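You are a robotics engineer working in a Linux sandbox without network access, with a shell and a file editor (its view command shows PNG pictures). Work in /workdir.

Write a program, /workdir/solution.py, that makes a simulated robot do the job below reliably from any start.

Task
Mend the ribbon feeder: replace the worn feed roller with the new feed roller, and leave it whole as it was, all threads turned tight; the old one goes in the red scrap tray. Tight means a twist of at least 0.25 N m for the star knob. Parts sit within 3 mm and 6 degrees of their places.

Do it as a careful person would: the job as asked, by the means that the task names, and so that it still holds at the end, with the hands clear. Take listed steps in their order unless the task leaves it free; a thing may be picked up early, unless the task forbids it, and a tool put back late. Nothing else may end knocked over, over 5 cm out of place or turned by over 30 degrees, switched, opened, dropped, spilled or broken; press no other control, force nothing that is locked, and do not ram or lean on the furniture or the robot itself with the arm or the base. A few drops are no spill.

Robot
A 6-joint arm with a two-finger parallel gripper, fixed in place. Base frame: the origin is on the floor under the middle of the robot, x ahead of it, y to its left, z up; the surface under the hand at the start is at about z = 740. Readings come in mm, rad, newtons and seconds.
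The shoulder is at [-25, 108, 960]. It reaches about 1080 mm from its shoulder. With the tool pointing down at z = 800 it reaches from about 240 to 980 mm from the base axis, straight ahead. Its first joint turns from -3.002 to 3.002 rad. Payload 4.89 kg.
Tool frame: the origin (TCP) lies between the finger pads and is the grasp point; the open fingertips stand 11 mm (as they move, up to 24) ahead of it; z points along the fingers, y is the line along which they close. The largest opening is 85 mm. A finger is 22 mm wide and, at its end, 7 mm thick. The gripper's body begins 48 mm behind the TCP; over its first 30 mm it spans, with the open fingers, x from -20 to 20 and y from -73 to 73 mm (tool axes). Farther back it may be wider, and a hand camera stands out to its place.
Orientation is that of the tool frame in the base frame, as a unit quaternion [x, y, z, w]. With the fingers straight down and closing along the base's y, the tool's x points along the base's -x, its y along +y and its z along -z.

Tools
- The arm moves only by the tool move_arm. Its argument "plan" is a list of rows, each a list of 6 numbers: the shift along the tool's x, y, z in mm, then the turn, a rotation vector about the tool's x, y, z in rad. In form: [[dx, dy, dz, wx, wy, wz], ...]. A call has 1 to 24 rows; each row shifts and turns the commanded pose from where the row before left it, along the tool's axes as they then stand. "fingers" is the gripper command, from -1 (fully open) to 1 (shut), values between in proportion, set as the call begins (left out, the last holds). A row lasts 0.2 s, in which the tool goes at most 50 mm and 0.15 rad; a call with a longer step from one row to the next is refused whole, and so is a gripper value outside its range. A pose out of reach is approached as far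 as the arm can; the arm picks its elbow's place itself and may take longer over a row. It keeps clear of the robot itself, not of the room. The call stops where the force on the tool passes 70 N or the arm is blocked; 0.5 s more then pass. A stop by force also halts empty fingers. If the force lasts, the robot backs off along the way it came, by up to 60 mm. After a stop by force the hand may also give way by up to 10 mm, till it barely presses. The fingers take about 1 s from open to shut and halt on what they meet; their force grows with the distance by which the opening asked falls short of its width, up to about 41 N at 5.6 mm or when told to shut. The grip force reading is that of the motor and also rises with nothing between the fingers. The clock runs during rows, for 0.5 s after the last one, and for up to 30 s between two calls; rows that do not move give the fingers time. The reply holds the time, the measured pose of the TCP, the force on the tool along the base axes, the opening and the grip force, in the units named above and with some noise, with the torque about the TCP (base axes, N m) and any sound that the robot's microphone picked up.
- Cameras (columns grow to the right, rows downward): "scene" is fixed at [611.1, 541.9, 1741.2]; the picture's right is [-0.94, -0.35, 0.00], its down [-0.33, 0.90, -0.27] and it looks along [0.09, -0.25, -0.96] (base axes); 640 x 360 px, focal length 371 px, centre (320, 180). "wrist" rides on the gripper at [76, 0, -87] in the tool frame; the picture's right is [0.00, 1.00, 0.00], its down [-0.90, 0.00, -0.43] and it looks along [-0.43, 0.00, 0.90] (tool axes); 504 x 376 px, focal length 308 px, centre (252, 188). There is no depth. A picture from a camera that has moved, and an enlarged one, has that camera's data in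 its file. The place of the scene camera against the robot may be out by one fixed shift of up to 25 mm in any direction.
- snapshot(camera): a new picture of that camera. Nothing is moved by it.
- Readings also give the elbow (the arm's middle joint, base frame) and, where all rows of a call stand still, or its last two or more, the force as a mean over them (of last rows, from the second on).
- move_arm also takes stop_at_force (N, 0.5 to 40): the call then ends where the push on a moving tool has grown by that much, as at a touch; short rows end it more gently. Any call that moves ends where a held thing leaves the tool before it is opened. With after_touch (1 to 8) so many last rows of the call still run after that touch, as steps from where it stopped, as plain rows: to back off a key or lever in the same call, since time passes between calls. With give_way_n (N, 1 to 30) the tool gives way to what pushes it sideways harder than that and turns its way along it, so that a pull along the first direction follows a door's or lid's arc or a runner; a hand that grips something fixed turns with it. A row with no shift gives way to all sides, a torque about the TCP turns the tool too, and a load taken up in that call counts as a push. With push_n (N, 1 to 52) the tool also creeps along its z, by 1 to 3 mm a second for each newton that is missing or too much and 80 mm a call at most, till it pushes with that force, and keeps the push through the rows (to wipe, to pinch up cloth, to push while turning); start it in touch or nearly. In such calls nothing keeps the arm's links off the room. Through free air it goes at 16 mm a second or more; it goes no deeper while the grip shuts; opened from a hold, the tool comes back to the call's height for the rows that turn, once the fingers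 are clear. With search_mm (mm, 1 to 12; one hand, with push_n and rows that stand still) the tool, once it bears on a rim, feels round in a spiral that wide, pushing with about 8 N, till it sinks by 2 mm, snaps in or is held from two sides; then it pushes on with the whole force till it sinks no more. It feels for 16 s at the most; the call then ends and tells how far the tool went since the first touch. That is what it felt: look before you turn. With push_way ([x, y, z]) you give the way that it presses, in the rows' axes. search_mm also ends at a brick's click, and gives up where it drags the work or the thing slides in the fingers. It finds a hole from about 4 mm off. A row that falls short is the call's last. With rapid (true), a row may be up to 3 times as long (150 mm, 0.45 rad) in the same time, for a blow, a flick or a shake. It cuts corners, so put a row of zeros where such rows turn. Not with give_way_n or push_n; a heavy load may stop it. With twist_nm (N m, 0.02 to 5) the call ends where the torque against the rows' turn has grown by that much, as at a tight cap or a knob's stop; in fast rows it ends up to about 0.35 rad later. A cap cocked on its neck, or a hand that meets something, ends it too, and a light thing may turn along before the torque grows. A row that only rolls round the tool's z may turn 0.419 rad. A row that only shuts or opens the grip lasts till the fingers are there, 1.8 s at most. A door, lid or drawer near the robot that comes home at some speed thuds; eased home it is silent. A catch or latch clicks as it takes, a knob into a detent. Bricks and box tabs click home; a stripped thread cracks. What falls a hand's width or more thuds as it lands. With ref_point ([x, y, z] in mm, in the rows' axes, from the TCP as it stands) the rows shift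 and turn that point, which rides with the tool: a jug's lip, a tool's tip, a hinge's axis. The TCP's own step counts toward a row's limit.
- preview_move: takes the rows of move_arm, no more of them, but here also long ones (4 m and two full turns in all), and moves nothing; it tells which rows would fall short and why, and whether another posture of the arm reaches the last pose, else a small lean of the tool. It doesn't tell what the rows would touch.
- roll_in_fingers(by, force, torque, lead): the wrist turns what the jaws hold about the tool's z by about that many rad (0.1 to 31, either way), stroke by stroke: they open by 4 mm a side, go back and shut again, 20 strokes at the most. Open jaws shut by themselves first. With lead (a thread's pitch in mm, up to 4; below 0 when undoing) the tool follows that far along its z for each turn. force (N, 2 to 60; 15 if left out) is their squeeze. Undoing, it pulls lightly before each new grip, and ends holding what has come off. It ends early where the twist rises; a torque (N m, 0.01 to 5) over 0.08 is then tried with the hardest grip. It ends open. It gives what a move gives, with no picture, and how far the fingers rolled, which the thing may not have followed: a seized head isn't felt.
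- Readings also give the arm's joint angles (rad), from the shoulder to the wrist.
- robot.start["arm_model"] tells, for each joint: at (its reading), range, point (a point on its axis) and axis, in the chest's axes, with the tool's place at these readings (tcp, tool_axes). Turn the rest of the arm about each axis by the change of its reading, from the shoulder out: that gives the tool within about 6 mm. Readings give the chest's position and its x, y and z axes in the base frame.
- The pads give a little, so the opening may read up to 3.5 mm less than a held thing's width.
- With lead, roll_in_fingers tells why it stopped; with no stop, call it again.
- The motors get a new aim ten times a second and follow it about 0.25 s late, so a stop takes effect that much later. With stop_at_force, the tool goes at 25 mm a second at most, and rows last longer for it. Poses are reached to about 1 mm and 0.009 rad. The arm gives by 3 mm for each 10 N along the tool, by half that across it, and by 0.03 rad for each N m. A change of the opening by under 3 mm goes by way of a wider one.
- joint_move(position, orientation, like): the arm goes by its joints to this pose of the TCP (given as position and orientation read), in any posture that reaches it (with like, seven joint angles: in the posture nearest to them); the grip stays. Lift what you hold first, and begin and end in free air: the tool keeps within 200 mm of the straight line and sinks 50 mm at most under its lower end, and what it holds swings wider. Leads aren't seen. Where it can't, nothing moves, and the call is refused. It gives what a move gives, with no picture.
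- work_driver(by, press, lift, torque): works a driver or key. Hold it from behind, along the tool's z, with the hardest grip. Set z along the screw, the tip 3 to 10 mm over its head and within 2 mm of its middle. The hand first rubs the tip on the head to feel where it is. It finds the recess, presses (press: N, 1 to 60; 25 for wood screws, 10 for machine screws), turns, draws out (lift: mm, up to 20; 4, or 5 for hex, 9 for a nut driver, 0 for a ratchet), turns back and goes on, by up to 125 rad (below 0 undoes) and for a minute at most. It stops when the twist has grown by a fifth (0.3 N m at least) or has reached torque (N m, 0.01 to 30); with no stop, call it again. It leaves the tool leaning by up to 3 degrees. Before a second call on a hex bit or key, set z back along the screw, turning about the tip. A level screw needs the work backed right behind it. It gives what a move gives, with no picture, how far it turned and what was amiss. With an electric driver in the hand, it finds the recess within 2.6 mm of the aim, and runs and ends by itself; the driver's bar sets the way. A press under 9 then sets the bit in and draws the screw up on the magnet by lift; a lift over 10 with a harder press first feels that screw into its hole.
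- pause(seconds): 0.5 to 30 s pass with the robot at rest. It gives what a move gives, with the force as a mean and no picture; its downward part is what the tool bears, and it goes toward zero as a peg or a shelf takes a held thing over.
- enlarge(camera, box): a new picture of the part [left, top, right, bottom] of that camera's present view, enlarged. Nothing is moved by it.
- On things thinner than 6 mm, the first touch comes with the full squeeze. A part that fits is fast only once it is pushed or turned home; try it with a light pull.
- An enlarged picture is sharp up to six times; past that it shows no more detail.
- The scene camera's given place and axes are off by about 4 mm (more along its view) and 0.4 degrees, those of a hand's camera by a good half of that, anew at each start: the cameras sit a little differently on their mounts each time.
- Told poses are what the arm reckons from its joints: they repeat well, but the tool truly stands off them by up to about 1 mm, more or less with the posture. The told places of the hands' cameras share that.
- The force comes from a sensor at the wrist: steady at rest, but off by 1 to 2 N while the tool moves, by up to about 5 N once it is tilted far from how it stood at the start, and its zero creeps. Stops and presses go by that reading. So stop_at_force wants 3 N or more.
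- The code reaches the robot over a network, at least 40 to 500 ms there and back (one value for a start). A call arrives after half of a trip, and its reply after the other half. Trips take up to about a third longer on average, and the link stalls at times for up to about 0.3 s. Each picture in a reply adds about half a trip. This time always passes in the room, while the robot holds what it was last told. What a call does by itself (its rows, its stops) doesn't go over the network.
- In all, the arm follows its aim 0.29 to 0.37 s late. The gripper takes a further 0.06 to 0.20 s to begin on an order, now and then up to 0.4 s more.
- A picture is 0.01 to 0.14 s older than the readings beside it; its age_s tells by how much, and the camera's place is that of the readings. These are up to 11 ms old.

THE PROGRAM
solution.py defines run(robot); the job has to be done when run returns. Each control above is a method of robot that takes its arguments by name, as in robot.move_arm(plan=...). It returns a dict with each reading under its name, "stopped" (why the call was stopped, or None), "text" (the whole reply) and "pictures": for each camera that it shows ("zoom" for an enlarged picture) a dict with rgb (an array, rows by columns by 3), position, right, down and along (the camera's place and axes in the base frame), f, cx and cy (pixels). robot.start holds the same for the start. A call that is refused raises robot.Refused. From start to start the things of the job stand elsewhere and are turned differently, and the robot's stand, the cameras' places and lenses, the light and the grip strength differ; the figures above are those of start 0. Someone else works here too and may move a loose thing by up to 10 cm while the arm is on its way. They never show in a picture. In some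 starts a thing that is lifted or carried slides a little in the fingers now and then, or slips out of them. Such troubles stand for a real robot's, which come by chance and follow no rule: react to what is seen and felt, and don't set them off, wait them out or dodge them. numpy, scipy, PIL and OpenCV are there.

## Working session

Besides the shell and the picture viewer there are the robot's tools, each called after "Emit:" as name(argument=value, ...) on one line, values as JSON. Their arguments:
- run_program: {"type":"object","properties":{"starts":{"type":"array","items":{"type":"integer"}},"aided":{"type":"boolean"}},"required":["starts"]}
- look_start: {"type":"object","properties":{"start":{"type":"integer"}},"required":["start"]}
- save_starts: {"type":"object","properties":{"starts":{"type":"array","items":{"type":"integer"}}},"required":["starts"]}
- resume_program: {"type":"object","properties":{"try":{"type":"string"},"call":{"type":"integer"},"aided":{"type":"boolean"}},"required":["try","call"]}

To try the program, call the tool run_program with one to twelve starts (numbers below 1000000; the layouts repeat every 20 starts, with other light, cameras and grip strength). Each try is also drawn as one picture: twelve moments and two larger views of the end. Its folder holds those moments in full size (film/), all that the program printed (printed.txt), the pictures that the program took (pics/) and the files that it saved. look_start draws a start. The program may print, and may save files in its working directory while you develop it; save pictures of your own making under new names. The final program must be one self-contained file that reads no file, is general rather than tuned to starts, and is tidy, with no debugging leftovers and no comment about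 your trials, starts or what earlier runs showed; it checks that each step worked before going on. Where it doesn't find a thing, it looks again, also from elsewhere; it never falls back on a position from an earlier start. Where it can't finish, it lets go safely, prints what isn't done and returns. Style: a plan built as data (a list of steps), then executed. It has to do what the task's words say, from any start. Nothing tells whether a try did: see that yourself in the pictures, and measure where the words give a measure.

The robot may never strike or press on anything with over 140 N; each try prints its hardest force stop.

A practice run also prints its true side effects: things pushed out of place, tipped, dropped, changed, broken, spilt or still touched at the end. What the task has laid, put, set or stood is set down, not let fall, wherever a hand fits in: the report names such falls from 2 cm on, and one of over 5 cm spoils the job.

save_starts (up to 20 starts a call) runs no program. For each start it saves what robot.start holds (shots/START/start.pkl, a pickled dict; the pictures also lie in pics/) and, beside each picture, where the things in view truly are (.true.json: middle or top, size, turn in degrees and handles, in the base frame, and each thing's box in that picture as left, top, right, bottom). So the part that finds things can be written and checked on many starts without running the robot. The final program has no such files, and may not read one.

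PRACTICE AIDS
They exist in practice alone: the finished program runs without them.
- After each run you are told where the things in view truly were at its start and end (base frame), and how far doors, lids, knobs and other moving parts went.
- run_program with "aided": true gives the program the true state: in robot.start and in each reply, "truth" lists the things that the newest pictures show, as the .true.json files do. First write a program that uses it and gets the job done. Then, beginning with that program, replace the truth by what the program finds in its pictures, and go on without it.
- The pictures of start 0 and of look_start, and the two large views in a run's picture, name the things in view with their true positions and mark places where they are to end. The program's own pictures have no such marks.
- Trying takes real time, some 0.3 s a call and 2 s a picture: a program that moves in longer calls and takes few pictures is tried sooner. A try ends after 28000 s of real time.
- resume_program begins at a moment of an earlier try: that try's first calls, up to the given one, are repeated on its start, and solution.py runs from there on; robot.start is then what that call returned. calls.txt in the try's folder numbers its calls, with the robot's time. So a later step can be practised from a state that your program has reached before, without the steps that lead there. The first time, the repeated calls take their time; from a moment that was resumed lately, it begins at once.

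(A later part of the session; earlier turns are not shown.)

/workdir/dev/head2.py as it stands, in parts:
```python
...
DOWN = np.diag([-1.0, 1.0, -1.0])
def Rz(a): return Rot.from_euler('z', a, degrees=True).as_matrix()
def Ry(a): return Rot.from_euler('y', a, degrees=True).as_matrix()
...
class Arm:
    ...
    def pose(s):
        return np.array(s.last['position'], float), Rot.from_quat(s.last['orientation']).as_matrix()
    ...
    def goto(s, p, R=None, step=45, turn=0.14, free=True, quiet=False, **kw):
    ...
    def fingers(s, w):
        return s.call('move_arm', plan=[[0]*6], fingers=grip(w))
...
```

```bash
cd /workdir; d=$(ls -d runs/* | tail -1); grep -v "^move_arm" $d/printed.txt | cut -c1-150 | head -48
```

```text
goto [680 313 835] t 493.8 p [679.5, 312.7, 846.3] e [ 0.11 -0.34  0.11] F [0.3, -0.2, 0.6] T [0.08, 0.06, 0.0] w 33.6 36.0 stopped in row 1: the forc
pause t 494.9 p [679.5, 312.7, 846.4] e [ 0.11 -0.34  0.11] F [0.28, -0.3, 0.42] T [0.07, 0.07, -0.01] w 33.6 35.9  
    star knob [680.0, 313.0, 829.0] -180.0 0
goto [680 312 835] t 498.6 p [680.5, 312.2, 846.4] e [-0.11  0.    0.11] F [-0.1, 0.1, 0.0] T [0.03, -0.01, 0.0] w 33.6 35.7 stopped in row 1: the for
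pause t 499.7 p [680.5, 312.2, 846.4] e [-0.11  0.    0.11] F [0.35, 0.0, -0.26] T [0.04, 0.0, 0.0] w 33.6 35.3  
    star knob [681.0, 312.0, 829.0] -180.0 0
goto [680 311 835] t 503.4 p [679.9, 310.0, 843.8] e [-0.23  0.    0.11] F [0.1, -0.3, 0.2] T [0.03, 0.06, 0.02] w 33.6 35.8 stopped in row 1: the for
pause t 504.5 p [679.9, 310.0, 843.8] e [-0.11  0.    0.11] F [-1.14, -3.14, 0.62] T [-0.27, 0.06, 0.03] w 33.6 35.3  
    star knob [680.0, 310.0, 826.0] -180.0 0
goto [680 310 835] t 508.4 p [679.9, 309.9, 843.7] e [ 0.34 -0.11  0.11] F [0.2, 0.0, 0.3] T [-0.02, 0.04, 0.0] w 33.6 36.0 stopped in row 1: the forc
pause t 509.6 p [679.9, 309.9, 843.7] e [ 0.34 -0.11  0.11] F [0.36, -0.11, 0.03] T [0.0, 0.04, 0.0] w 33.6 35.5  
    star knob [680.0, 310.0, 826.0] -180.0 0
goto [680.  310.  842.2] t 510.8 p [679.9, 309.9, 843.7] e [ 0.34 -0.11  0.11] F [-0.3, -0.1, 2.5] T [-0.02, 0.01, 0.01] w 33.6 35.8  
goto [680.  310.  842.2] t 512.1 p [679.9, 309.9, 843.6] e [  0.25  -0.05 -30.02] F [0.0, 0.1, 2.9] T [0.02, -0.01, 0.05] w 33.6 35.9  
goto [680.  310.  842.2] t 513.5 p [679.9, 309.9, 843.5] e [  0.35   0.07 -60.1 ] F [0.1, 1.0, 2.7] T [-0.04, -0.05, 0.04] w 33.6 35.7  
goto [680.  310.  842.2] t 514.8 p [679.9, 309.9, 843.4] e [  0.24   0.08 -90.49] F [-0.4, 1.2, 3.1] T [-0.13, -0.14, 0.03] w 33.6 36.3  
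goto [680.  310.  842.2] t 516.1 p [679.9, 309.9, 843.3] e [   0.06    0.1  -120.25] F [0.0, -0.4, 2.8] T [-0.02, -0.04, -0.01] w 33.6 36.1  
    star knob [680.0, 310.0, 826.0] 60.0 0
goto [680.  310.  846.2] t 517.5 p [679.9, 309.9, 843.3] e [   0.11    0.2  -120.1 ] F [2.3, -0.7, -8.3] T [-0.04, -0.09, -0.03] w 33.6 36.3  
goto [680.  310.  842.2] t 518.8 p [679.9, 309.9, 843.3] e [   0.02    0.26 -120.1 ] F [-2.0, -0.1, 1.8] T [-0.27, -0.21, -0.03] w 33.6 35.5  
goto [680.  310.  841.8] t 528.8 p [679.8, 310.0, 842.1] e [ 0.11  0.   -0.11] F [0.1, -0.2, 2.8] T [0.07, 0.04, 0.04] w 33.6 36.0  
goto [680.  310.  841.4] t 530.9 p [680.0, 310.2, 841.7] e [   0.1    -0.06 -120.25] F [0.2, -0.1, 3.0] T [0.06, 0.04, 0.04] w 33.6 35.9  
    star knob [680.0, 310.0, 825.0] 180.0 0
goto [680. 310. 841.] t 540.0 p [680.0, 309.9, 841.0] e [ 0.23 -0.23 -0.34] F [0.7, 0.3, 2.8] T [0.01, 0.03, 0.05] w 33.6 35.4  
goto [680.  310.  840.5] t 542.1 p [679.9, 309.9, 840.6] e [   0.1    -0.06 -120.41] F [-0.2, -0.3, 2.9] T [0.03, 0.02, 0.04] w 33.6 35.5  
    star knob [680.0, 310.0, 824.0] -60.0 0
goto [680.  310.  840.1] t 551.5 p [680.2, 309.9, 839.7] e [-0.    0.11 -0.34] F [-0.2, -0.4, 2.5] T [0.04, 0.0, 0.03] w 33.6 35.6  
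goto [680.  310.  839.7] t 553.6 p [680.0, 309.8, 839.3] e [   0.06    0.1  -120.25] F [0.7, -0.2, 2.8] T [0.07, 0.03, 0.04] w 33.6 35.5  
    star knob [680.0, 310.0, 824.0] 60.0 0
goto [680.  310.  839.3] t 564.2 p [680.2, 310.0, 837.5] e [-0.11 -0.11 -0.11] F [0.5, -0.1, -2.9] T [0.05, 0.02, 0.0] w 33.6 35.5  
goto [680.  310.  838.9] t 566.3 p [679.8, 309.9, 837.2] e [  -0.11   -0.2  -120.  ] F [-0.3, -0.2, -0.1] T [0.02, 0.05, 0.04] w 33.6 35.5  
    star knob [680.0, 310.0, 823.0] -180.0 0
goto [680.  310.  838.5] t 576.6 p [679.8, 310.1, 837.3] e [ 0.   -0.23  0.  ] F [-0.1, -0.3, 0.0] T [0.08, 0.0, 0.04] w 33.6 35.9  
goto [680. 310. 838.] t 578.7 p [679.9, 309.9, 837.2] e [   0.04   -0.16 -119.74] F [0.0, 0.1, -0.2] T [0.03, 0.02, 0.03] w 33.6 35.8  
    star knob [680.0, 310.0, 822.0] -60.0 0
goto [680.  310.  837.6] t 588.2 p [679.7, 309.8, 837.2] e [ 0.11  0.11 -0.34] F [-0.3, -0.5, 2.6] T [0.1, -0.06, 0.03] w 33.6 35.3  
goto [680.  310.  837.2] t 590.3 p [679.9, 310.0, 836.8] e [   0.1    -0.06 -120.1 ] F [-0.2, -0.5, 3.3] T [0.12, -0.04, 0.03] w 33.6 35.7  
    star knob [680.0, 310.0, 821.0] 60.0 0
goto [680.  310.  836.8] t 599.4 p [680.2, 310.0, 835.5] e [ 0.34 -0.11 -0.23] F [0.0, -0.7, -0.1] T [0.24, -0.09, 0.04] w 33.6 35.8  
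goto [680.  310.  836.4] t 601.5 p [679.9, 309.8, 835.1] e [   0.26   -0.02 -119.9 ] F [-0.4, 0.1, -0.2] T [-0.15, -0.11, 0.03] w 33.6 35.4  
    star knob [680.0, 310.0, 820.0] 180.0 0
goto [680. 310. 836.] t 610.9 p [679.8, 309.8, 835.0] e [ 0.11  0.11 -0.23] F [0.2, -0.2, 0.2] T [0.07, 0.0, 0.03] w 33.6 35.9  
goto [680.  310.  835.5] t 613.0 p [680.0, 310.0, 834.6] e [   0.06    0.1  -120.1 ] F [0.1, -0.3, -0.4] T [0.06, 0.0, 0.04] w 33.6 35.7  
    star knob [680.0, 310.0, 819.0] -60.0 0
goto [680.  310.  835.1] t 622.4 p [680.0, 310.1, 833.6] e [-0.   -0.23  0.23] F [0.7, -0.4, -0.4] T [0.05, 0.12, 0.09] w 33.6 36.1  
goto [680.  310.  834.7] t 623.5 p [680.0, 310.0, 833.5] e [  0.14  -0.21 -15.29] F [2.5, 2.1, -0.2] T [-0.24, -0.18, -0.24] w 33.6 36.0 stopped in ro
    star knob [680.0, 310.0, 819.0] 165.0 0
pause t 624.7 p [680.0, 310.1, 833.5] e [  0.03  -0.23 -14.82] F [0.2, -0.26, 0.79] T [0.61, 0.16, -0.19] w 33.6 35.8  
```

```bash
cd /workdir; grep -n . runs/009_start5/calls.txt | tail -14; cat dev/head2.py > solution.py; cat >> solution.py <<'EOF'
def run(robot):
    a = Arm(robot)
    for i in range(26):
        r = a.goto(a.p, Rz(-3) @ a.R, free=False, quiet=True)
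        rs = [r] + [robot.pause(seconds=0.5) for k in range(3)]
        e = Rot.from_matrix(a.pose()[1] @ DOWN).as_euler('xyz', degrees=True)
        t = [x for x in robot.snapshot(camera='wrist')['truth'] if x['name'] == 'star knob'][0]
        print(round(e[2], 1), t['yaw'], [x['ft_torque'][2] for x in rs], rs[-1]['grip_width'], [l for x in rs for l in x['text'].split('\n') if 'sound' in l or 'hear' in l], set(r) - set(rs[1]))
        if np.median([x['ft_torque'][2] for x in rs]) > 1.3 or rs[-1]['grip_width'] > 37: break
EOF
```

```text
359:359 616.5 s move_arm
360:360 618.6 s move_arm
361:361 620.1 s move_arm
362:362 622.4 s move_arm
363:363 623.5 s move_arm
364:364 623.6 s snapshot
365:365 624.7 s pause
366:366 625.8 s move_arm
367:367 626.9 s move_arm
368:368 628.1 s move_arm
369:369 629.2 s move_arm
370:370 630.3 s move_arm
371:371 630.4 s snapshot
372:372 630.6 s enlarge
```

Emit:
resume_program(try="runs/009_start5", call=362, aided=true)

```text
start 5: the program ran to its end; ended at 716 s after 100 calls; force stops 0; side effects: rf knob is still touched; picture: runs/010_start5/film.png
truly, at the start (base frame, mm): new feed roller middle [750.0, 77.0, 757.0], turned -85.0 degrees; roller bridge middle [680.0, 370.0, 800.0], turned -90.0 degrees; star knob middle [680.0, 310.0, 819.0], turned -90.0 degrees; worn feed roller middle [680.0, 387.0, 773.0], turned -90.0 degrees; red scrap tray top [650.0, 655.0, 744.0], turned -90.0 degrees; scrap tray middle [650.0, 655.0, 755.0], turned -90.0 degrees
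truly, at the end (base frame, mm): new feed roller middle [773.0, 154.0, 757.0], turned -83.0 degrees; roller bridge middle [681.0, 370.0, 800.0], turned -90.0 degrees; star knob middle [680.0, 310.0, 819.0], turned 135.0 degrees; worn feed roller middle [651.0, 654.0, 761.0], turned -90.0 degrees; red scrap tray top [650.0, 655.0, 744.0], turned -90.0 degrees; leaflet middle [923.0, 533.0, 873.0], turned -91.0 degrees; scrap tray middle [650.0, 655.0, 755.0], turned -90.0 degrees
-2.7 177.0 [0.07, 0.06, 0.05, 0.05] 33.6 [] {"joints allow a turn about the tool's z of"}
-5.8 174.0 [0.11, 0.06, -0.07, 0.09] 33.6 [] {"joints allow a turn about the tool's z of"}
-8.7 171.0 [0.1, 0.1, 0.12, 0.08] 33.6 [] {"joints allow a turn about the tool's z of"}
-11.9 168.0 [-0.09, -0.01, 0.1, -0.01] 33.6 [] {"joints allow a turn about the tool's z of"}
-14.7 165.0 [0.26, 0.0, 0.06, 0.2] 33.6 [] {"joints allow a turn about the tool's z of"}
-17.6 162.0 [0.3, 0.1, 0.12, 0.18] 33.6 [] {"joints allow a turn about the tool's z of"}
-20.3 160.0 [0.4, 0.22, 0.23, 0.2] 33.6 [] {"joints allow a turn about the tool's z of"}
-23.3 157.0 [0.43, 0.25, 0.28, 0.27] 33.6 [] {"joints allow a turn about the tool's z of"}
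-26.1 154.0 [0.48, 0.44, 0.36, 0.23] 34.0 [] {"joints allow a turn about the tool's z of"}
-28.8 152.0 [0.67, 0.48, 0.32, 0.31] 34.0 [] {"joints allow a turn about the tool's z of"}
-31.8 149.0 [0.61, 0.49, 0.46, 0.42] 34.0 [] {"joints allow a turn about the tool's z of"}
-34.6 146.0 [0.83, 0.61, 0.45, 0.42] 34.0 [] {"joints allow a turn about the tool's z of"}
-37.3 144.0 [1.0, 0.69, 0.64, 0.57] 34.5 [] {"joints allow a turn about the tool's z of"}
-40.2 142.0 [0.88, 0.73, 0.66, 0.66] 34.5 [] {"joints allow a turn about the tool's z of"}
-43.2 139.0 [1.04, 0.78, 0.55, 0.59] 34.7 [] {"joints allow a turn about the tool's z of"}
-46.2 138.0 [1.13, 0.78, 0.65, 0.44] 35.2 [] {"joints allow a turn about the tool's z of"}
-49.3 137.0 [1.04, 0.56, 0.47, 0.42] 35.6 [] {"joints allow a turn about the tool's z of"}
-52.1 136.0 [1.0, 0.79, 0.56, 0.53] 36.3 [] {"joints allow a turn about the tool's z of"}
-55.2 136.0 [0.94, 0.47, 0.44, 0.42] 36.8 [] {"joints allow a turn about the tool's z of"}
-58.4 135.0 [0.85, 0.48, 0.35, 0.29] 37.3 [] {"joints allow a turn about the tool's z of"}
```

```bash
cd /workdir; cat dev/head2.py > solution.py; cat >> solution.py <<'EOF'
class Lost(Exception): pass
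def run(robot):
    log = []
    try: job(robot, log)
    except Lost as e:
        print('LOST', e)
    pickle.dump(log, open('log.pkl', 'wb'))
def job(robot, log):
    a = Arm(robot)
    show = a.show; a.show = lambda t: None
    T = {}
    def upd(r):
        for t in r['truth']: T[t['name']] = t
    def C(n): return np.array(T[n].get('centre', T[n].get('top')), float)
    upd(robot.start)
    def pic(tag, box=None, name=None):
        r = robot.snapshot(camera='wrist') if box is None else robot.enlarge(camera='wrist', box=box)
        upd(r)
        log.append(dict(tag=tag, pic=list(r['pictures'].values())[0], truth=r['truth'], state={k: v for k, v in a.last.items() if k not in ('pictures', 'truth')}))
        if name:
            p, R = a.pose()
            print(tag, 't', a.last['t'], 'p', p, 'in hand', R.T @ (C(name) - p), 'yaw', T[name]['yaw'], 'tilt', T[name].get('tilt'), 'w', a.last['grip_width'], 'F', a.last['ft_force'])
    HAND = [84, 80, 420, 330]
    def held(tag, name):
        pic(tag, None if name == 'roller bridge' else HAND, name)
        if a.last['grip_width'] < 20:
            p = a.p.copy(); a.fingers(85); a.goto([p[0], p[1], 930]); pic('lost', None, name); print(T[name]); raise Lost(name)
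    def Y(d): return Rz(d) @ DOWN
    def xy(p, z): return np.array([p[0], p[1], z], float)
    b = C('roller bridge'); k = C('star knob'); w = C('worn feed roller')
    a.goto(xy(b + [0, 20, 0], 1040), Y(0)); pic('high')
    a.goto(xy(b + [-150, 0, 0], 1040), Y(0)); pic('high2')
    a.goto(xy(b + [10, 20, 0], 920), Y(0)); pic('survey')
    a.goto(xy(b + [40, 20, 0], 910), Y(0) @ Ry(22)); pic('survey')
    a.goto(xy(b + [-50, 20, 0], 900), Y(0) @ Ry(-15)); pic('survey')
    a.goto(xy(b + [0, -10, 0], 930), Y(-90)); pic('survey')
    a.goto(xy(b + [0, 50, 0], 930), Y(90)); pic('survey')
    n = C('new feed roller')
    side = 1
    pk = b + [-130, -60, 0]; pb = b + [-130, 70, 0]
    if np.hypot(*(n - pk)[:2]) < 110 or np.hypot(*(n - pb)[:2]) < 130:
        pk = b + [-100, -190, 0]; pb = b + [-200, 200, 0]
    a.goto(xy(k, 880), Y(120)); pic('knob on', HAND, 'star knob')
    a.fingers(55)
    a.goto(xy(k, 870), Y(-90 + 0))
    z = 833.; a.goto(xy(k, z)); pic('knob between', HAND, 'star knob')
    for s in range(12):
        a.fingers(0)
        if s == 0:
            held('knob gripped', 'star knob')
            for q in range(1, 5): a.goto(xy(k, z), Y(-90 + 5 * q), free=False); print('undo', a.last['ft_torque'])
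        for q in (1, 2): z += 1.25 / 3; a.goto(xy(k, z), Y(-90 + 120 * q), turn=0.4, free=False)
        if s >= 6:
            r = a.goto(xy(k, z + 4), free=False); print('pull', s, r['position'], r['ft_force'])
            if r['ft_force'][2] > -3: break
            a.goto(xy(k, z), free=False)
        a.fingers(50)
        for q in (1, 0): a.goto(xy(k, z), Y(-90 + 120 * q), turn=0.4)
    a.goto(xy(k, 860)); held('knob lifted', 'star knob')
    a.goto(xy(pk, 860), Y(90)); held('knob carried', 'star knob')
    a.goto(xy(pk, 780)); held('knob low', 'star knob')
    a.goto(xy(pk, 755), stop_at_force=4, free=False); a.fingers(60); pic('knob set', HAND, 'star knob')
    def pick(name, zg, opening, yaw, tag):
        for i in range(3):
            p = C(name); y = yaw() 
            a.goto(xy(a.p, 880)); a.goto(xy(p, 880), Y(y)); pic(tag + ' above', None, name)
            a.fingers(opening)
            p = C(name); a.goto(xy(p, zg + 40), Y(yaw())); pic(tag + ' near', None, name)
            if np.linalg.norm(C(name) - p) > 2: print('moved'); continue
            a.goto(xy(p, zg), stop_at_force=8); pic(tag + ' between', None if name == 'roller bridge' else HAND, name)
            if np.linalg.norm(C(name) - p) > 2: print('moved'); continue
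            break
        a.fingers(0); held(tag + ' gripped', name)
    pick('roller bridge', 819, 55, lambda: 90, 'bridge1')
    a.goto(xy(b, 850), step=8, free=False); held('bridge1 lifted', 'roller bridge')
    a.goto(xy(pb, 850)); held('bridge1 carried', 'roller bridge')
    a.goto(xy(pb, 775)); held('bridge1 low', 'roller bridge')
    a.goto(xy(pb, 755), stop_at_force=4, free=False); a.fingers(55); pic('bridge1 set', None, 'roller bridge')
    pick('worn feed roller', 783, 66, lambda: 90, 'worn')
    a.goto(xy(w, 850), step=8, free=False); held('worn lifted', 'worn feed roller')
    t = C('red scrap tray')
    a.goto(xy(t, 850)); pic('worn carried', None, 'worn feed roller'); t = C('red scrap tray')
    a.goto(xy(t, 810)); pic('worn low', None, 'worn feed roller'); t = C('red scrap tray'); held('worn low', 'worn feed roller')
    a.goto(xy(t, 785)); a.goto(xy(t, 760), stop_at_force=4, free=False); a.fingers(66)
    a.goto(xy(t, 900)); pic('tray after', None, 'worn feed roller')
    def ry():
        d = C('new feed roller') - b
        return 0 if abs(d[1]) < 150 else 90
    pick('new feed roller', 769, 68, ry, 'new')
    a.goto(xy(a.p, 850)); held('new lifted', 'new feed roller')
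    def over(name, target, z, yaw, tag):
        a.goto(xy(target, z), Y(yaw)); held(tag, name)
        d = C(name) - a.pose()[0]; d[np.abs(d) < 1] = 0
        a.goto(xy(target - d, z)); held(tag, name)
    over('new feed roller', w, 845, 90, 'new carried')
    a.goto(xy(a.p, 775), stop_at_force=10, free=False); held('new seated', 'new feed roller')
    a.fingers(66); a.goto(xy(w, 880)); pic('new after', None, 'new feed roller')
    pick('roller bridge', 765, 55, lambda: T['roller bridge']['yaw'] + 180, 'bridge2')
    a.goto(xy(a.p, 850)); held('bridge2 lifted', 'roller bridge')
    over('roller bridge', b, 848, 90, 'bridge2 carried')
    a.goto(xy(a.p, 812), stop_at_force=10, free=False); held('bridge2 seated', 'roller bridge')
    a.fingers(55); a.goto(xy(b, 900)); pic('bridge2 after', None, 'roller bridge')
    pick('star knob', 767, 55, lambda: (T['star knob']['yaw'] - 60) % 60 + 60, 'knob2')
    a.goto(xy(a.p, 852)); held('knob2 lifted', 'star knob')
    over('star knob', k, 852, 120, 'knob2 carried')
    a.goto(xy(a.p, 830), stop_at_force=6, free=False); held('knob2 seated', 'star knob')
EOF
```

```text
(no output)
```

Emit:
run_program(starts=[0,1,3,9,13,19], aided=true)

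```text
start 0: the program ran to its end; ended at 319 s after 207 calls; force stops 0; side effects: rf knob is still touched; picture: runs/011_start0/film.png
truly, at the start (base frame, mm): new feed roller middle [700.0, 85.0, 757.0], turned 159.0 degrees; roller bridge middle [780.0, 270.0, 800.0], turned -90.0 degrees; star knob middle [780.0, 210.0, 819.0], turned -90.0 degrees; worn feed roller middle [780.0, 287.0, 773.0], turned -90.0 degrees; red scrap tray top [750.0, 555.0, 744.0], turned -90.0 degrees
truly, at the end (base frame, mm): new feed roller middle [780.0, 287.0, 773.0], turned 170.0 degrees; roller bridge middle [780.0, 271.0, 800.0], turned -90.0 degrees; star knob middle [780.0, 210.0, 826.0], turned 60.0 degrees; worn feed roller middle [745.0, 554.0, 761.0], turned -89.0 degrees; red scrap tray top [750.0, 555.0, 744.0], turned -90.0 degrees; leaflet middle [1109.0, 186.0, 873.0], turned -98.0 degrees; scrap tray middle [750.0, 555.0, 755.0], turned -90.0 degrees
 in hand [ 0.05 -0.28 11.5 ] yaw 159.0 tilt 0 w 49.6 F [-0.5, -1.0, -0.8]
new carried t 267.2 p [779.6 288.1 844.8] in hand [ 0.14  0.62 11.8 ] yaw 159.0 tilt 0 w 49.6 F [0.4, 0.1, -0.7]
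new carried t 268.8 p [779.6 287.8 844.9] in hand [-0.16  0.61 11.9 ] yaw 159.0 tilt 0 w 49.6 F [0.3, -0.3, -1.6]
new seated t 270.9 p [780.  287.1 833.9] in hand [ 0.08  0.02 11.9 ] yaw 159.0 tilt 0 w 49.6 F [1.1, -4.0, -3.1]
new after t 274.3 p [779.9 287.8 882. ] in hand [  0.8    0.22 109.  ] yaw 170.0 tilt 0 w 66.0 F [0.3, -0.7, -0.4]
bridge2 above t 278.0 p [646.3 336.9 881.5] in hand [ -0.45  -1.09 135.5 ] yaw -88.0 tilt 0 w 66.0 F [-0.5, -1.2, 0.7]
bridge2 near t 281.2 p [646.8 336.8 806.3] in hand [-0.36 -0.21 60.3 ] yaw -88.0 tilt 0 w 54.8 F [-0.4, -0.8, 0.5]
bridge2 between t 284.1 p [646.3 336.6 766.2] in hand [-0.43 -0.72 20.2 ] yaw -88.0 tilt 0 w 54.8 F [0.2, -0.8, 0.1]
bridge2 gripped t 286.2 p [646.2 336.6 766.5] in hand [-0.47  0.18 20.5 ] yaw -88.0 tilt 0 w 30.0 F [-1.3, -1.0, 0.8]
bridge2 lifted t 288.1 p [646.8 337.  851.3] in hand [-0.05 -0.2  20.3 ] yaw -88.0 tilt 0 w 30.0 F [0.3, -0.4, -2.2]
bridge2 carried t 290.4 p [780.  270.4 848.6] in hand [-0.54 -0.   20.6 ] yaw -90.0 tilt 0 w 30.0 F [-0.3, -1.2, -0.9]
bridge2 carried t 292.1 p [780.  270.4 848.7] in hand [-0.54 -0.   20.7 ] yaw -90.0 tilt 0 w 30.0 F [0.3, -0.9, -1.5]
bridge2 seated t 294.9 p [780.  270.4 820.6] in hand [-0.54 -0.   20.6 ] yaw -90.0 tilt 0 w 30.0 F [0.1, -0.9, 0.3]
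bridge2 after t 298.3 p [780.3 270.3 899.8] in hand [-0.28  0.44 99.8 ] yaw -90.0 tilt 0 w 55.2 F [-1.0, -1.6, 0.7]
knob2 above t 302.0 p [651.2 207.1 879.6] in hand [ -0.45   0.01 126.6 ] yaw 34.0 tilt 0 w 55.2 F [0.5, -1.2, 0.3]
knob2 near t 305.0 p [651.3 207.  807. ] in hand [-0.1   0.37 54.  ] yaw 34.0 tilt 0 w 55.2 F [-0.3, -1.1, 0.4]
knob2 between t 307.9 p [651.  207.  767.1] in hand [-0.04 -0.   14.1 ] yaw 34.0 tilt 0 w 55.2 F [-0.3, -0.9, 0.3]
knob2 gripped t 310.2 p [651.  207.  767.2] in hand [-0.04 -0.   14.2 ] yaw 34.0 tilt 0 w 33.6 F [-0.1, -0.4, 0.5]
knob2 lifted t 312.1 p [651.2 207.1 852. ] in hand [ 0.05  0.21 14.  ] yaw 34.0 tilt 0 w 33.6 F [0.1, -0.8, -0.6]
knob2 carried t 314.4 p [779.8 210.7 851.6] in hand [-0.11 -0.29 13.6 ] yaw 60.0 tilt 0 w 33.6 F [-0.7, -1.1, -0.3]
knob2 carried t 316.1 p [780.1 210.2 851.5] in hand [ 0.17  0.22 13.5 ] yaw 60.0 tilt 0 w 33.6 F [-0.2, -1.2, -0.3]
knob2 seated t 318.1 p [779.8 209.9 840.6] in hand [ 0.04 -0.24 14.6 ] yaw 60.0 tilt 0 w 33.6 F [0.6, -0.5, 1.3]

start 1: the program ran to its end; ended at 260 s after 207 calls; force stops 0; side effects: rf knob is still touched; picture: runs/011_start1/film.png
truly, at the start (base frame, mm): new feed roller middle [718.0, 149.0, 757.0], turned -37.0 degrees; roller bridge middle [680.0, 320.0, 800.0], turned -90.0 degrees; star knob middle [680.0, 260.0, 819.0], turned -90.0 degrees; worn feed roller middle [680.0, 337.0, 773.0], turned -90.0 degrees; red scrap tray top [650.0, 605.0, 744.0], turned -90.0 degrees
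truly, at the end (base frame, mm): new feed roller middle [953.0, 368.0, 765.0], turned 8.0 degrees; roller bridge middle [680.0, 320.0, 800.0], turned -90.0 degrees; star knob middle [680.0, 260.0, 826.0], turned 60.0 degrees; worn feed roller middle [644.0, 604.0, 761.0], turned -89.0 degrees; red scrap tray top [650.0, 605.0, 744.0], turned -90.0 degrees; scrap tray middle [650.0, 605.0, 755.0], turned -90.0 degrees; leaflet middle [1068.0, 472.0, 873.0], turned -87.0 degrees
 in hand [ 2.27 -0.26 11.71] yaw -37.0 tilt 0 w 48.9 F [-0.4, 0.1, -1.5]
new carried t 221.1 p [680.  338.2 844.8] in hand [ 2.17  0.02 11.81] yaw -37.0 tilt 0 w 48.9 F [0.0, -0.2, -1.3]
new carried t 222.3 p [679.7 340.5 844.8] in hand [ 1.46  0.71 12.8 ] yaw -37.0 tilt 0 w 48.9 F [-0.3, -0.8, -0.9]
new seated t 223.8 p [679.9 340.5 837.2] in hand [ 1.47 -0.09 12.2 ] yaw -37.0 tilt 0 w 48.9 F [-0.4, 0.1, 0.1]
new after t 226.3 p [680.  337.2 879.7] in hand [-10.9    2.01  61.68] yaw -26.0 tilt 40 w 66.0 F [-0.3, -0.2, -0.5]
bridge2 above t 229.2 p [545.5 384.7 880.1] in hand [ -0.08  -0.7  134.1 ] yaw -87.0 tilt 0 w 66.0 F [0.0, -0.7, -0.1]
bridge2 near t 231.9 p [545.6 384.8 804.8] in hand [-0.09 -0.66 58.8 ] yaw -87.0 tilt 0 w 55.1 F [-0.3, -0.3, 0.2]
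bridge2 between t 234.2 p [545.9 385.  765. ] in hand [ 0.03 -0.18 19.  ] yaw -87.0 tilt 0 w 55.1 F [-0.6, -0.1, 0.0]
bridge2 gripped t 235.9 p [545.8 385.  765.2] in hand [ 0.04 -0.28 19.2 ] yaw -87.0 tilt 0 w 29.9 F [-0.5, -0.7, -0.2]
bridge2 lifted t 237.2 p [545.3 384.9 849.8] in hand [-0.09  0.21 18.8 ] yaw -87.0 tilt 0 w 29.9 F [-0.4, -0.3, -2.1]
bridge2 carried t 239.1 p [680.2 320.  848. ] in hand [-1.05  0.19 19.  ] yaw -90.0 tilt 0 w 29.9 F [-0.4, 0.1, -1.6]
bridge2 carried t 240.2 p [679.9 319.2 847.5] in hand [-0.8 -0.1 19.5] yaw -90.0 tilt 0 w 29.9 F [-0.2, 0.0, -2.0]
bridge2 seated t 242.6 p [680.3 319.5 819.4] in hand [-0.53  0.27 19.4 ] yaw -90.0 tilt 0 w 29.9 F [-0.4, -0.3, 0.5]
bridge2 after t 245.3 p [679.6 320.8 899.7] in hand [ 0.52 -0.4  99.7 ] yaw -90.0 tilt 0 w 55.1 F [-0.2, 0.0, -0.5]
knob2 above t 248.2 p [551.3 256.7 879.3] in hand [ -0.31  -0.08 126.3 ] yaw 34.0 tilt 0 w 55.1 F [-0.2, -0.1, 0.3]
knob2 near t 250.5 p [551.8 256.8 806.1] in hand [-0.25  0.63 53.1 ] yaw 34.0 tilt 0 w 55.1 F [-0.3, -0.4, 0.3]
knob2 between t 252.9 p [551.3 257.2 767.2] in hand [ 0.18  0.27 14.2 ] yaw 34.0 tilt 0 w 55.1 F [-0.1, 0.0, 0.3]
knob2 gripped t 254.4 p [551.3 257.1 767.4] in hand [ 0.08  0.27 14.4 ] yaw 34.0 tilt 0 w 33.5 F [-0.3, 0.2, 0.4]
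knob2 lifted t 255.8 p [551.6 257.1 851.7] in hand [ 0.13 -0.43 13.7 ] yaw 34.0 tilt 0 w 33.5 F [-0.6, 0.1, -1.1]
knob2 carried t 257.6 p [680.3 259.8 851.7] in hand [ 0.51  0.71 14.7 ] yaw 60.0 tilt 0 w 33.5 F [-0.7, -0.2, -0.5]
knob2 carried t 258.8 p [680.1 259.9 851.7] in hand [-0.17  0.09 14.7 ] yaw 60.0 tilt 0 w 33.5 F [-0.4, -0.3, -0.7]
knob2 seated t 260.4 p [680.  260.3 840.8] in hand [ 0.25  0.19 14.8 ] yaw 60.0 tilt 0 w 33.5 F [0.9, 0.4, 0.6]

start 3: the program ran to its end; ended at 301 s after 207 calls; force stops 0; side effects: rf knob is still touched; picture: runs/011_start3/film.png
truly, at the start (base frame, mm): new feed roller middle [747.0, 177.0, 757.0], turned -179.0 degrees; roller bridge middle [730.0, 370.0, 800.0], turned -90.0 degrees; star knob middle [730.0, 310.0, 819.0], turned -90.0 degrees; worn feed roller middle [730.0, 387.0, 773.0], turned -90.0 degrees; red scrap tray top [700.0, 655.0, 744.0], turned -90.0 degrees
truly, at the end (base frame, mm): new feed roller middle [729.0, 387.0, 773.0], turned -179.0 degrees; roller bridge middle [730.0, 370.0, 800.0], turned -90.0 degrees; star knob middle [730.0, 310.0, 826.0], turned 60.0 degrees; worn feed roller middle [694.0, 654.0, 761.0], turned -89.0 degrees; red scrap tray top [700.0, 655.0, 744.0], turned -90.0 degrees; scrap tray middle [700.0, 655.0, 755.0], turned -90.0 degrees; leaflet middle [1078.0, 522.0, 873.0], turned -92.0 degrees
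7] in hand [ 0.52 -0.19  4.7 ] yaw -179.0 tilt 0 w 49.9 F [-0.1, -0.4, -2.0]
new carried t 250.4 p [728.9 386.5 837.9] in hand [ 0.52 -0.08  3.9 ] yaw -179.0 tilt 0 w 49.9 F [-0.2, -0.4, -0.9]
new carried t 252.0 p [729.3 386.5 838.6] in hand [0.52 0.32 4.6 ] yaw -179.0 tilt 0 w 49.9 F [-0.1, -0.2, -0.9]
new seated t 256.0 p [729.6 387.1 777.2] in hand [0.12 0.61 4.2 ] yaw -179.0 tilt 0 w 49.9 F [0.5, -0.3, 1.2]
new after t 259.4 p [729.5 387.  879.6] in hand [  0.6   0.8 106.6] yaw -179.0 tilt 0 w 65.9 F [0.0, 0.0, -0.6]
bridge2 above t 262.8 p [595.7 435.1 879.7] in hand [ -1.23  -1.34 133.7 ] yaw -88.0 tilt 0 w 65.9 F [0.6, -0.3, 0.5]
bridge2 near t 266.1 p [596.2 435.  804.2] in hand [-1.22 -0.92 58.19] yaw -88.0 tilt 0 w 55.4 F [0.8, -1.0, 0.2]
bridge2 between t 268.9 p [596.4 435.1 764.6] in hand [-0.96 -0.66 18.6 ] yaw -88.0 tilt 0 w 55.4 F [-0.2, 0.1, 0.0]
bridge2 gripped t 271.0 p [596.3 435.1 764.8] in hand [-0.99  0.24 18.8 ] yaw -88.0 tilt 0 w 30.0 F [-0.6, 0.2, 1.5]
bridge2 lifted t 272.8 p [596.  434.9 849.2] in hand [-1.1   0.01 19.2 ] yaw -88.0 tilt 0 w 30.0 F [0.3, -0.1, -1.9]
bridge2 carried t 274.9 p [729.8 369.9 848. ] in hand [-1.13 -0.12 19.  ] yaw -90.0 tilt 0 w 30.0 F [-0.3, 0.0, -0.9]
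bridge2 carried t 276.4 p [730.1 369.1 847.9] in hand [-0.93  0.18 18.9 ] yaw -90.0 tilt 0 w 30.0 F [-0.3, -0.5, -1.6]
bridge2 seated t 279.2 p [730.3 369.1 819. ] in hand [-0.93  0.38 19.  ] yaw -90.0 tilt 0 w 30.0 F [-0.2, -0.3, 0.3]
bridge2 after t 282.4 p [729.1 369.7 900.1] in hand [ -0.44  -0.48 100.1 ] yaw -90.0 tilt 0 w 55.4 F [0.4, -0.1, -1.0]
knob2 above t 285.8 p [600.4 304.9 879.6] in hand [ -0.77   0.32 126.6 ] yaw 35.0 tilt 0 w 55.4 F [0.3, 0.1, -0.1]
knob2 near t 288.6 p [599.8 305.2 806.2] in hand [-0.62 -0.41 53.2 ] yaw 35.0 tilt 0 w 55.4 F [0.0, -0.1, -0.4]
knob2 between t 291.4 p [600.7 305.5 766.5] in hand [-0.52  0.62 13.5 ] yaw 35.0 tilt 0 w 55.4 F [0.1, -0.2, -0.1]
knob2 gripped t 293.3 p [600.7 305.5 766.8] in hand [-1.43 -0.47 13.8 ] yaw 35.0 tilt 0 w 33.5 F [-0.4, -0.7, 0.2]
knob2 lifted t 295.1 p [600.  305.3 851.6] in hand [-0.68 -0.08 13.6 ] yaw 35.0 tilt 0 w 33.5 F [-0.3, -0.2, -0.4]
knob2 carried t 297.3 p [729.6 310.6 851.4] in hand [-1.54 -0.14 13.4 ] yaw 60.0 tilt 1 w 33.5 F [0.1, -0.4, -0.5]
knob2 carried t 298.8 p [730.  308.8 851.7] in hand [-1.57  0.31 13.7 ] yaw 60.0 tilt 1 w 33.5 F [-0.1, -0.4, -0.4]
knob2 seated t 300.7 p [730.5 309.6 840.1] in hand [-0.65  0.26 14.1 ] yaw 60.0 tilt 0 w 33.5 F [0.0, -0.3, 0.7]

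start 9: the program ran to its end; ended at 31 s after 25 calls; force stops 0; side effects: none; picture: runs/011_start9/film.png
truly, at the start (base frame, mm): new feed roller middle [821.0, 440.0, 757.0], turned 21.0 degrees; roller bridge middle [680.0, 370.0, 800.0], turned -90.0 degrees; star knob middle [680.0, 310.0, 819.0], turned -90.0 degrees; worn feed roller middle [680.0, 387.0, 773.0], turned -90.0 degrees; red scrap tray top [650.0, 655.0, 744.0], turned -90.0 degrees
truly, at the end (base frame, mm): new feed roller middle [821.0, 440.0, 757.0], turned 21.0 degrees; roller bridge middle [680.0, 370.0, 800.0], turned -90.0 degrees; star knob middle [680.0, 310.0, 819.0], turned -90.0 degrees; worn feed roller middle [680.0, 387.0, 773.0], turned -90.0 degrees; red scrap tray top [650.0, 655.0, 744.0], turned -90.0 degrees; leaflet middle [989.0, 369.0, 873.0], turned -83.0 degrees; scrap tray middle [650.0, 655.0, 755.0], turned -90.0 degrees
knob on t 18.1 p [782.9 396.2 879.8] in hand [-134.35    4.03   60.42] yaw -90.0 tilt 0 w 85.0 F [0.4, -0.3, -0.2]
knob between t 25.2 p [798.5 365.6 832.2] in hand [113.75 -64.69  13.54] yaw -90.0 tilt 0 w 55.4 F [0.4, 0.1, -0.2]
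knob gripped t 27.0 p [798.5 365.8 832.3] in hand [113.73 -64.89  13.64] yaw -90.0 tilt 0 w 0.0 F [0.4, 0.0, -0.1]
lost t 30.8 p [799.1 365.4 929.4] in hand [114.4  -64.96 110.16] yaw -90.0 tilt 0 w 85.0 F [0.1, -0.3, -0.2]
{'name': 'star knob', 'centre': [680.0, 310.0, 819.0], 'size': [39.0, 34.0, 26.0], 'yaw': -90.0, 'tilt': 0, 'foot_top_z': [806.0, 832.0]}
LOST star knob

start 13: the program ran to its end; ended at 31 s after 25 calls; force stops 0; side effects: none; picture: runs/011_start13/film.png
truly, at the start (base frame, mm): new feed roller middle [620.0, 389.0, 757.0], turned 117.0 degrees; roller bridge middle [730.0, 370.0, 800.0], turned -90.0 degrees; star knob middle [730.0, 310.0, 819.0], turned -90.0 degrees; worn feed roller middle [730.0, 387.0, 773.0], turned -90.0 degrees; red scrap tray top [700.0, 655.0, 744.0], turned -90.0 degrees
truly, at the end (base frame, mm): new feed roller middle [620.0, 389.0, 757.0], turned 117.0 degrees; roller bridge middle [730.0, 370.0, 800.0], turned -90.0 degrees; star knob middle [730.0, 310.0, 819.0], turned -90.0 degrees; worn feed roller middle [730.0, 387.0, 773.0], turned -90.0 degrees; red scrap tray top [700.0, 655.0, 744.0], turned -90.0 degrees; leaflet middle [994.0, 521.0, 873.0], turned -84.0 degrees; scrap tray middle [700.0, 655.0, 755.0], turned -90.0 degrees
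knob on t 18.2 p [833.5 394.4 879.6] in hand [-133.41    4.22   60.76] yaw -90.0 tilt 0 w 85.3 F [0.6, 0.3, 0.1]
knob between t 25.4 p [848.  363.4 832.3] in hand [112.05 -64.97  13.29] yaw -90.0 tilt 0 w 55.1 F [0.4, -0.1, 0.4]
knob gripped t 27.2 p [848.  363.2 832.1] in hand [112.07 -64.77  13.09] yaw -90.0 tilt 0 w 0.0 F [0.5, -0.1, 0.2]
lost t 30.9 p [847.9 362.6 929.1] in hand [111.82 -64.54 110.1 ] yaw -90.0 tilt 0 w 85.3 F [0.4, 0.3, -0.7]
{'name': 'star knob', 'centre': [730.0, 310.0, 819.0], 'size': [39.0, 34.0, 26.0], 'yaw': -90.0, 'tilt': 0, 'foot_top_z': [806.0, 832.0]}
LOST star knob

start 19: the program ran to its end; ended at 252 s after 131 calls; force stops 0; side effects: none; picture: runs/011_start19/film.png
truly, at the start (base frame, mm): new feed roller middle [533.0, -465.0, 757.0], turned -153.0 degrees; roller bridge middle [630.0, -430.0, 800.0], turned -90.0 degrees; star knob middle [630.0, -490.0, 819.0], turned -90.0 degrees; worn feed roller middle [630.0, -413.0, 773.0], turned -90.0 degrees; red scrap tray top [600.0, -145.0, 744.0], turned -90.0 degrees
truly, at the end (base frame, mm): new feed roller middle [533.0, -465.0, 757.0], turned -153.0 degrees; roller bridge middle [630.0, -430.0, 800.0], turned -90.0 degrees; star knob middle [630.0, -490.0, 826.0], turned 83.0 degrees; worn feed roller middle [630.0, -413.0, 773.0], turned -90.0 degrees; red scrap tray top [600.0, -145.0, 744.0], turned -90.0 degrees; leaflet middle [907.0, -477.0, 873.0], turned -92.0 degrees; scrap tray middle [600.0, -145.0, 755.0], turned -90.0 degrees
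knob on t 27.3 p [ 630.1 -490.3  879.7] in hand [-0.2  -0.13 60.7 ] yaw -90.0 tilt 0 w 85.1 F [-0.5, 0.6, 0.1]
knob between t 32.2 p [ 631.  -488.7  841.1] in hand [ 0.55  1.54 22.1 ] yaw -90.0 tilt 0 w 55.1 F [-0.3, -0.4, 0.1]
knob gripped t 35.2 p [ 629.8 -489.8  841.7] in hand [ 0.32 -0.17 22.7 ] yaw -90.0 tilt 0 w 38.9 F [-4.3, -3.7, -0.2]
undo [0.12, -0.05, 0.03]
undo [0.14, -0.06, -0.13]
undo [0.16, -0.08, -0.06]
undo [0.29, -0.31, -0.1]
pull 6 [633.0, -493.8, 841.8] [-2.4, -31.1, -8.2]
pull 7 [633.2, -494.1, 842.4] [0.3, -34.8, -7.2]
pull 8 [633.9, -495.2, 843.6] [5.4, -31.8, -8.3]
pull 9 [634.1, -495.6, 843.3] [6.8, -36.6, -6.2]
pull 10 [633.5, -494.8, 843.8] [3.6, -36.8, -9.0]
pull 11 [633.5, -494.6, 844.8] [2.7, -29.1, -6.5]
knob lifted t 221.9 p [ 632.4 -484.2  861.2] in hand [-5.69  0.12 35.3 ] yaw 83.0 tilt 0 w 50.5 F [0.2, -0.9, -0.6]
knob carried t 226.7 p [ 536.7 -549.5  862.8] in hand [   5.05 -111.02   35.35] yaw 83.0 tilt 0 w 50.5 F [0.3, -0.3, -0.3]
knob low t 228.9 p [ 539.3 -556.   782.4] in hand [  -1.42 -111.65  -44.9 ] yaw 83.0 tilt 0 w 50.5 F [-0.1, -0.7, 0.0]
knob set t 232.8 p [ 540.  -558.6  773.4] in hand [  -3.87 -112.38  -54.12] yaw 83.0 tilt 0 w 60.4 F [-0.7, -0.9, -0.2]
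bridge1 above t 236.5 p [ 539.9 -548.1  866.5] in hand [ -44.73 -141.9    65.97] yaw -90.0 tilt 0 w 60.4 F [-0.2, -1.5, -0.7]
bridge1 near t 239.8 p [ 539.1 -546.1  862.4] in hand [ -42.62 -141.39   61.87] yaw -90.0 tilt 0 w 55.1 F [0.1, -0.9, 0.0]
bridge1 between t 244.0 p [ 540.2 -533.   822. ] in hand [ -31.22 -133.11   21.54] yaw -90.0 tilt 0 w 55.1 F [-0.5, -1.3, -0.1]
bridge1 gripped t 246.6 p [ 540.2 -533.   822. ] in hand [ -31.22 -133.11   21.54] yaw -90.0 tilt 0 w 0.0 F [-0.2, -1.2, -0.4]
lost t 251.4 p [ 540.1 -532.2  933.3] in hand [ -30.92 -133.02  132.84] yaw -90.0 tilt 0 w 85.1 F [-0.7, -0.5, -0.7]
{'name': 'roller bridge', 'centre': [630.0, -430.0, 800.0], 'size': [152.0, 30.0, 12.0], 'yaw': -90.0, 'tilt': 0, 'foot_top_z': [794.0, 806.0]}
LOST roller bridge
```

```bash
cd /workdir; ls runs
```

```text
002_start1
003_start5
004_start5
005_start5
006_start5
007_start5
008_start5
009_start5
010_start5
011_start0
011_start1
011_start13
011_start19
011_start3
011_start9
```

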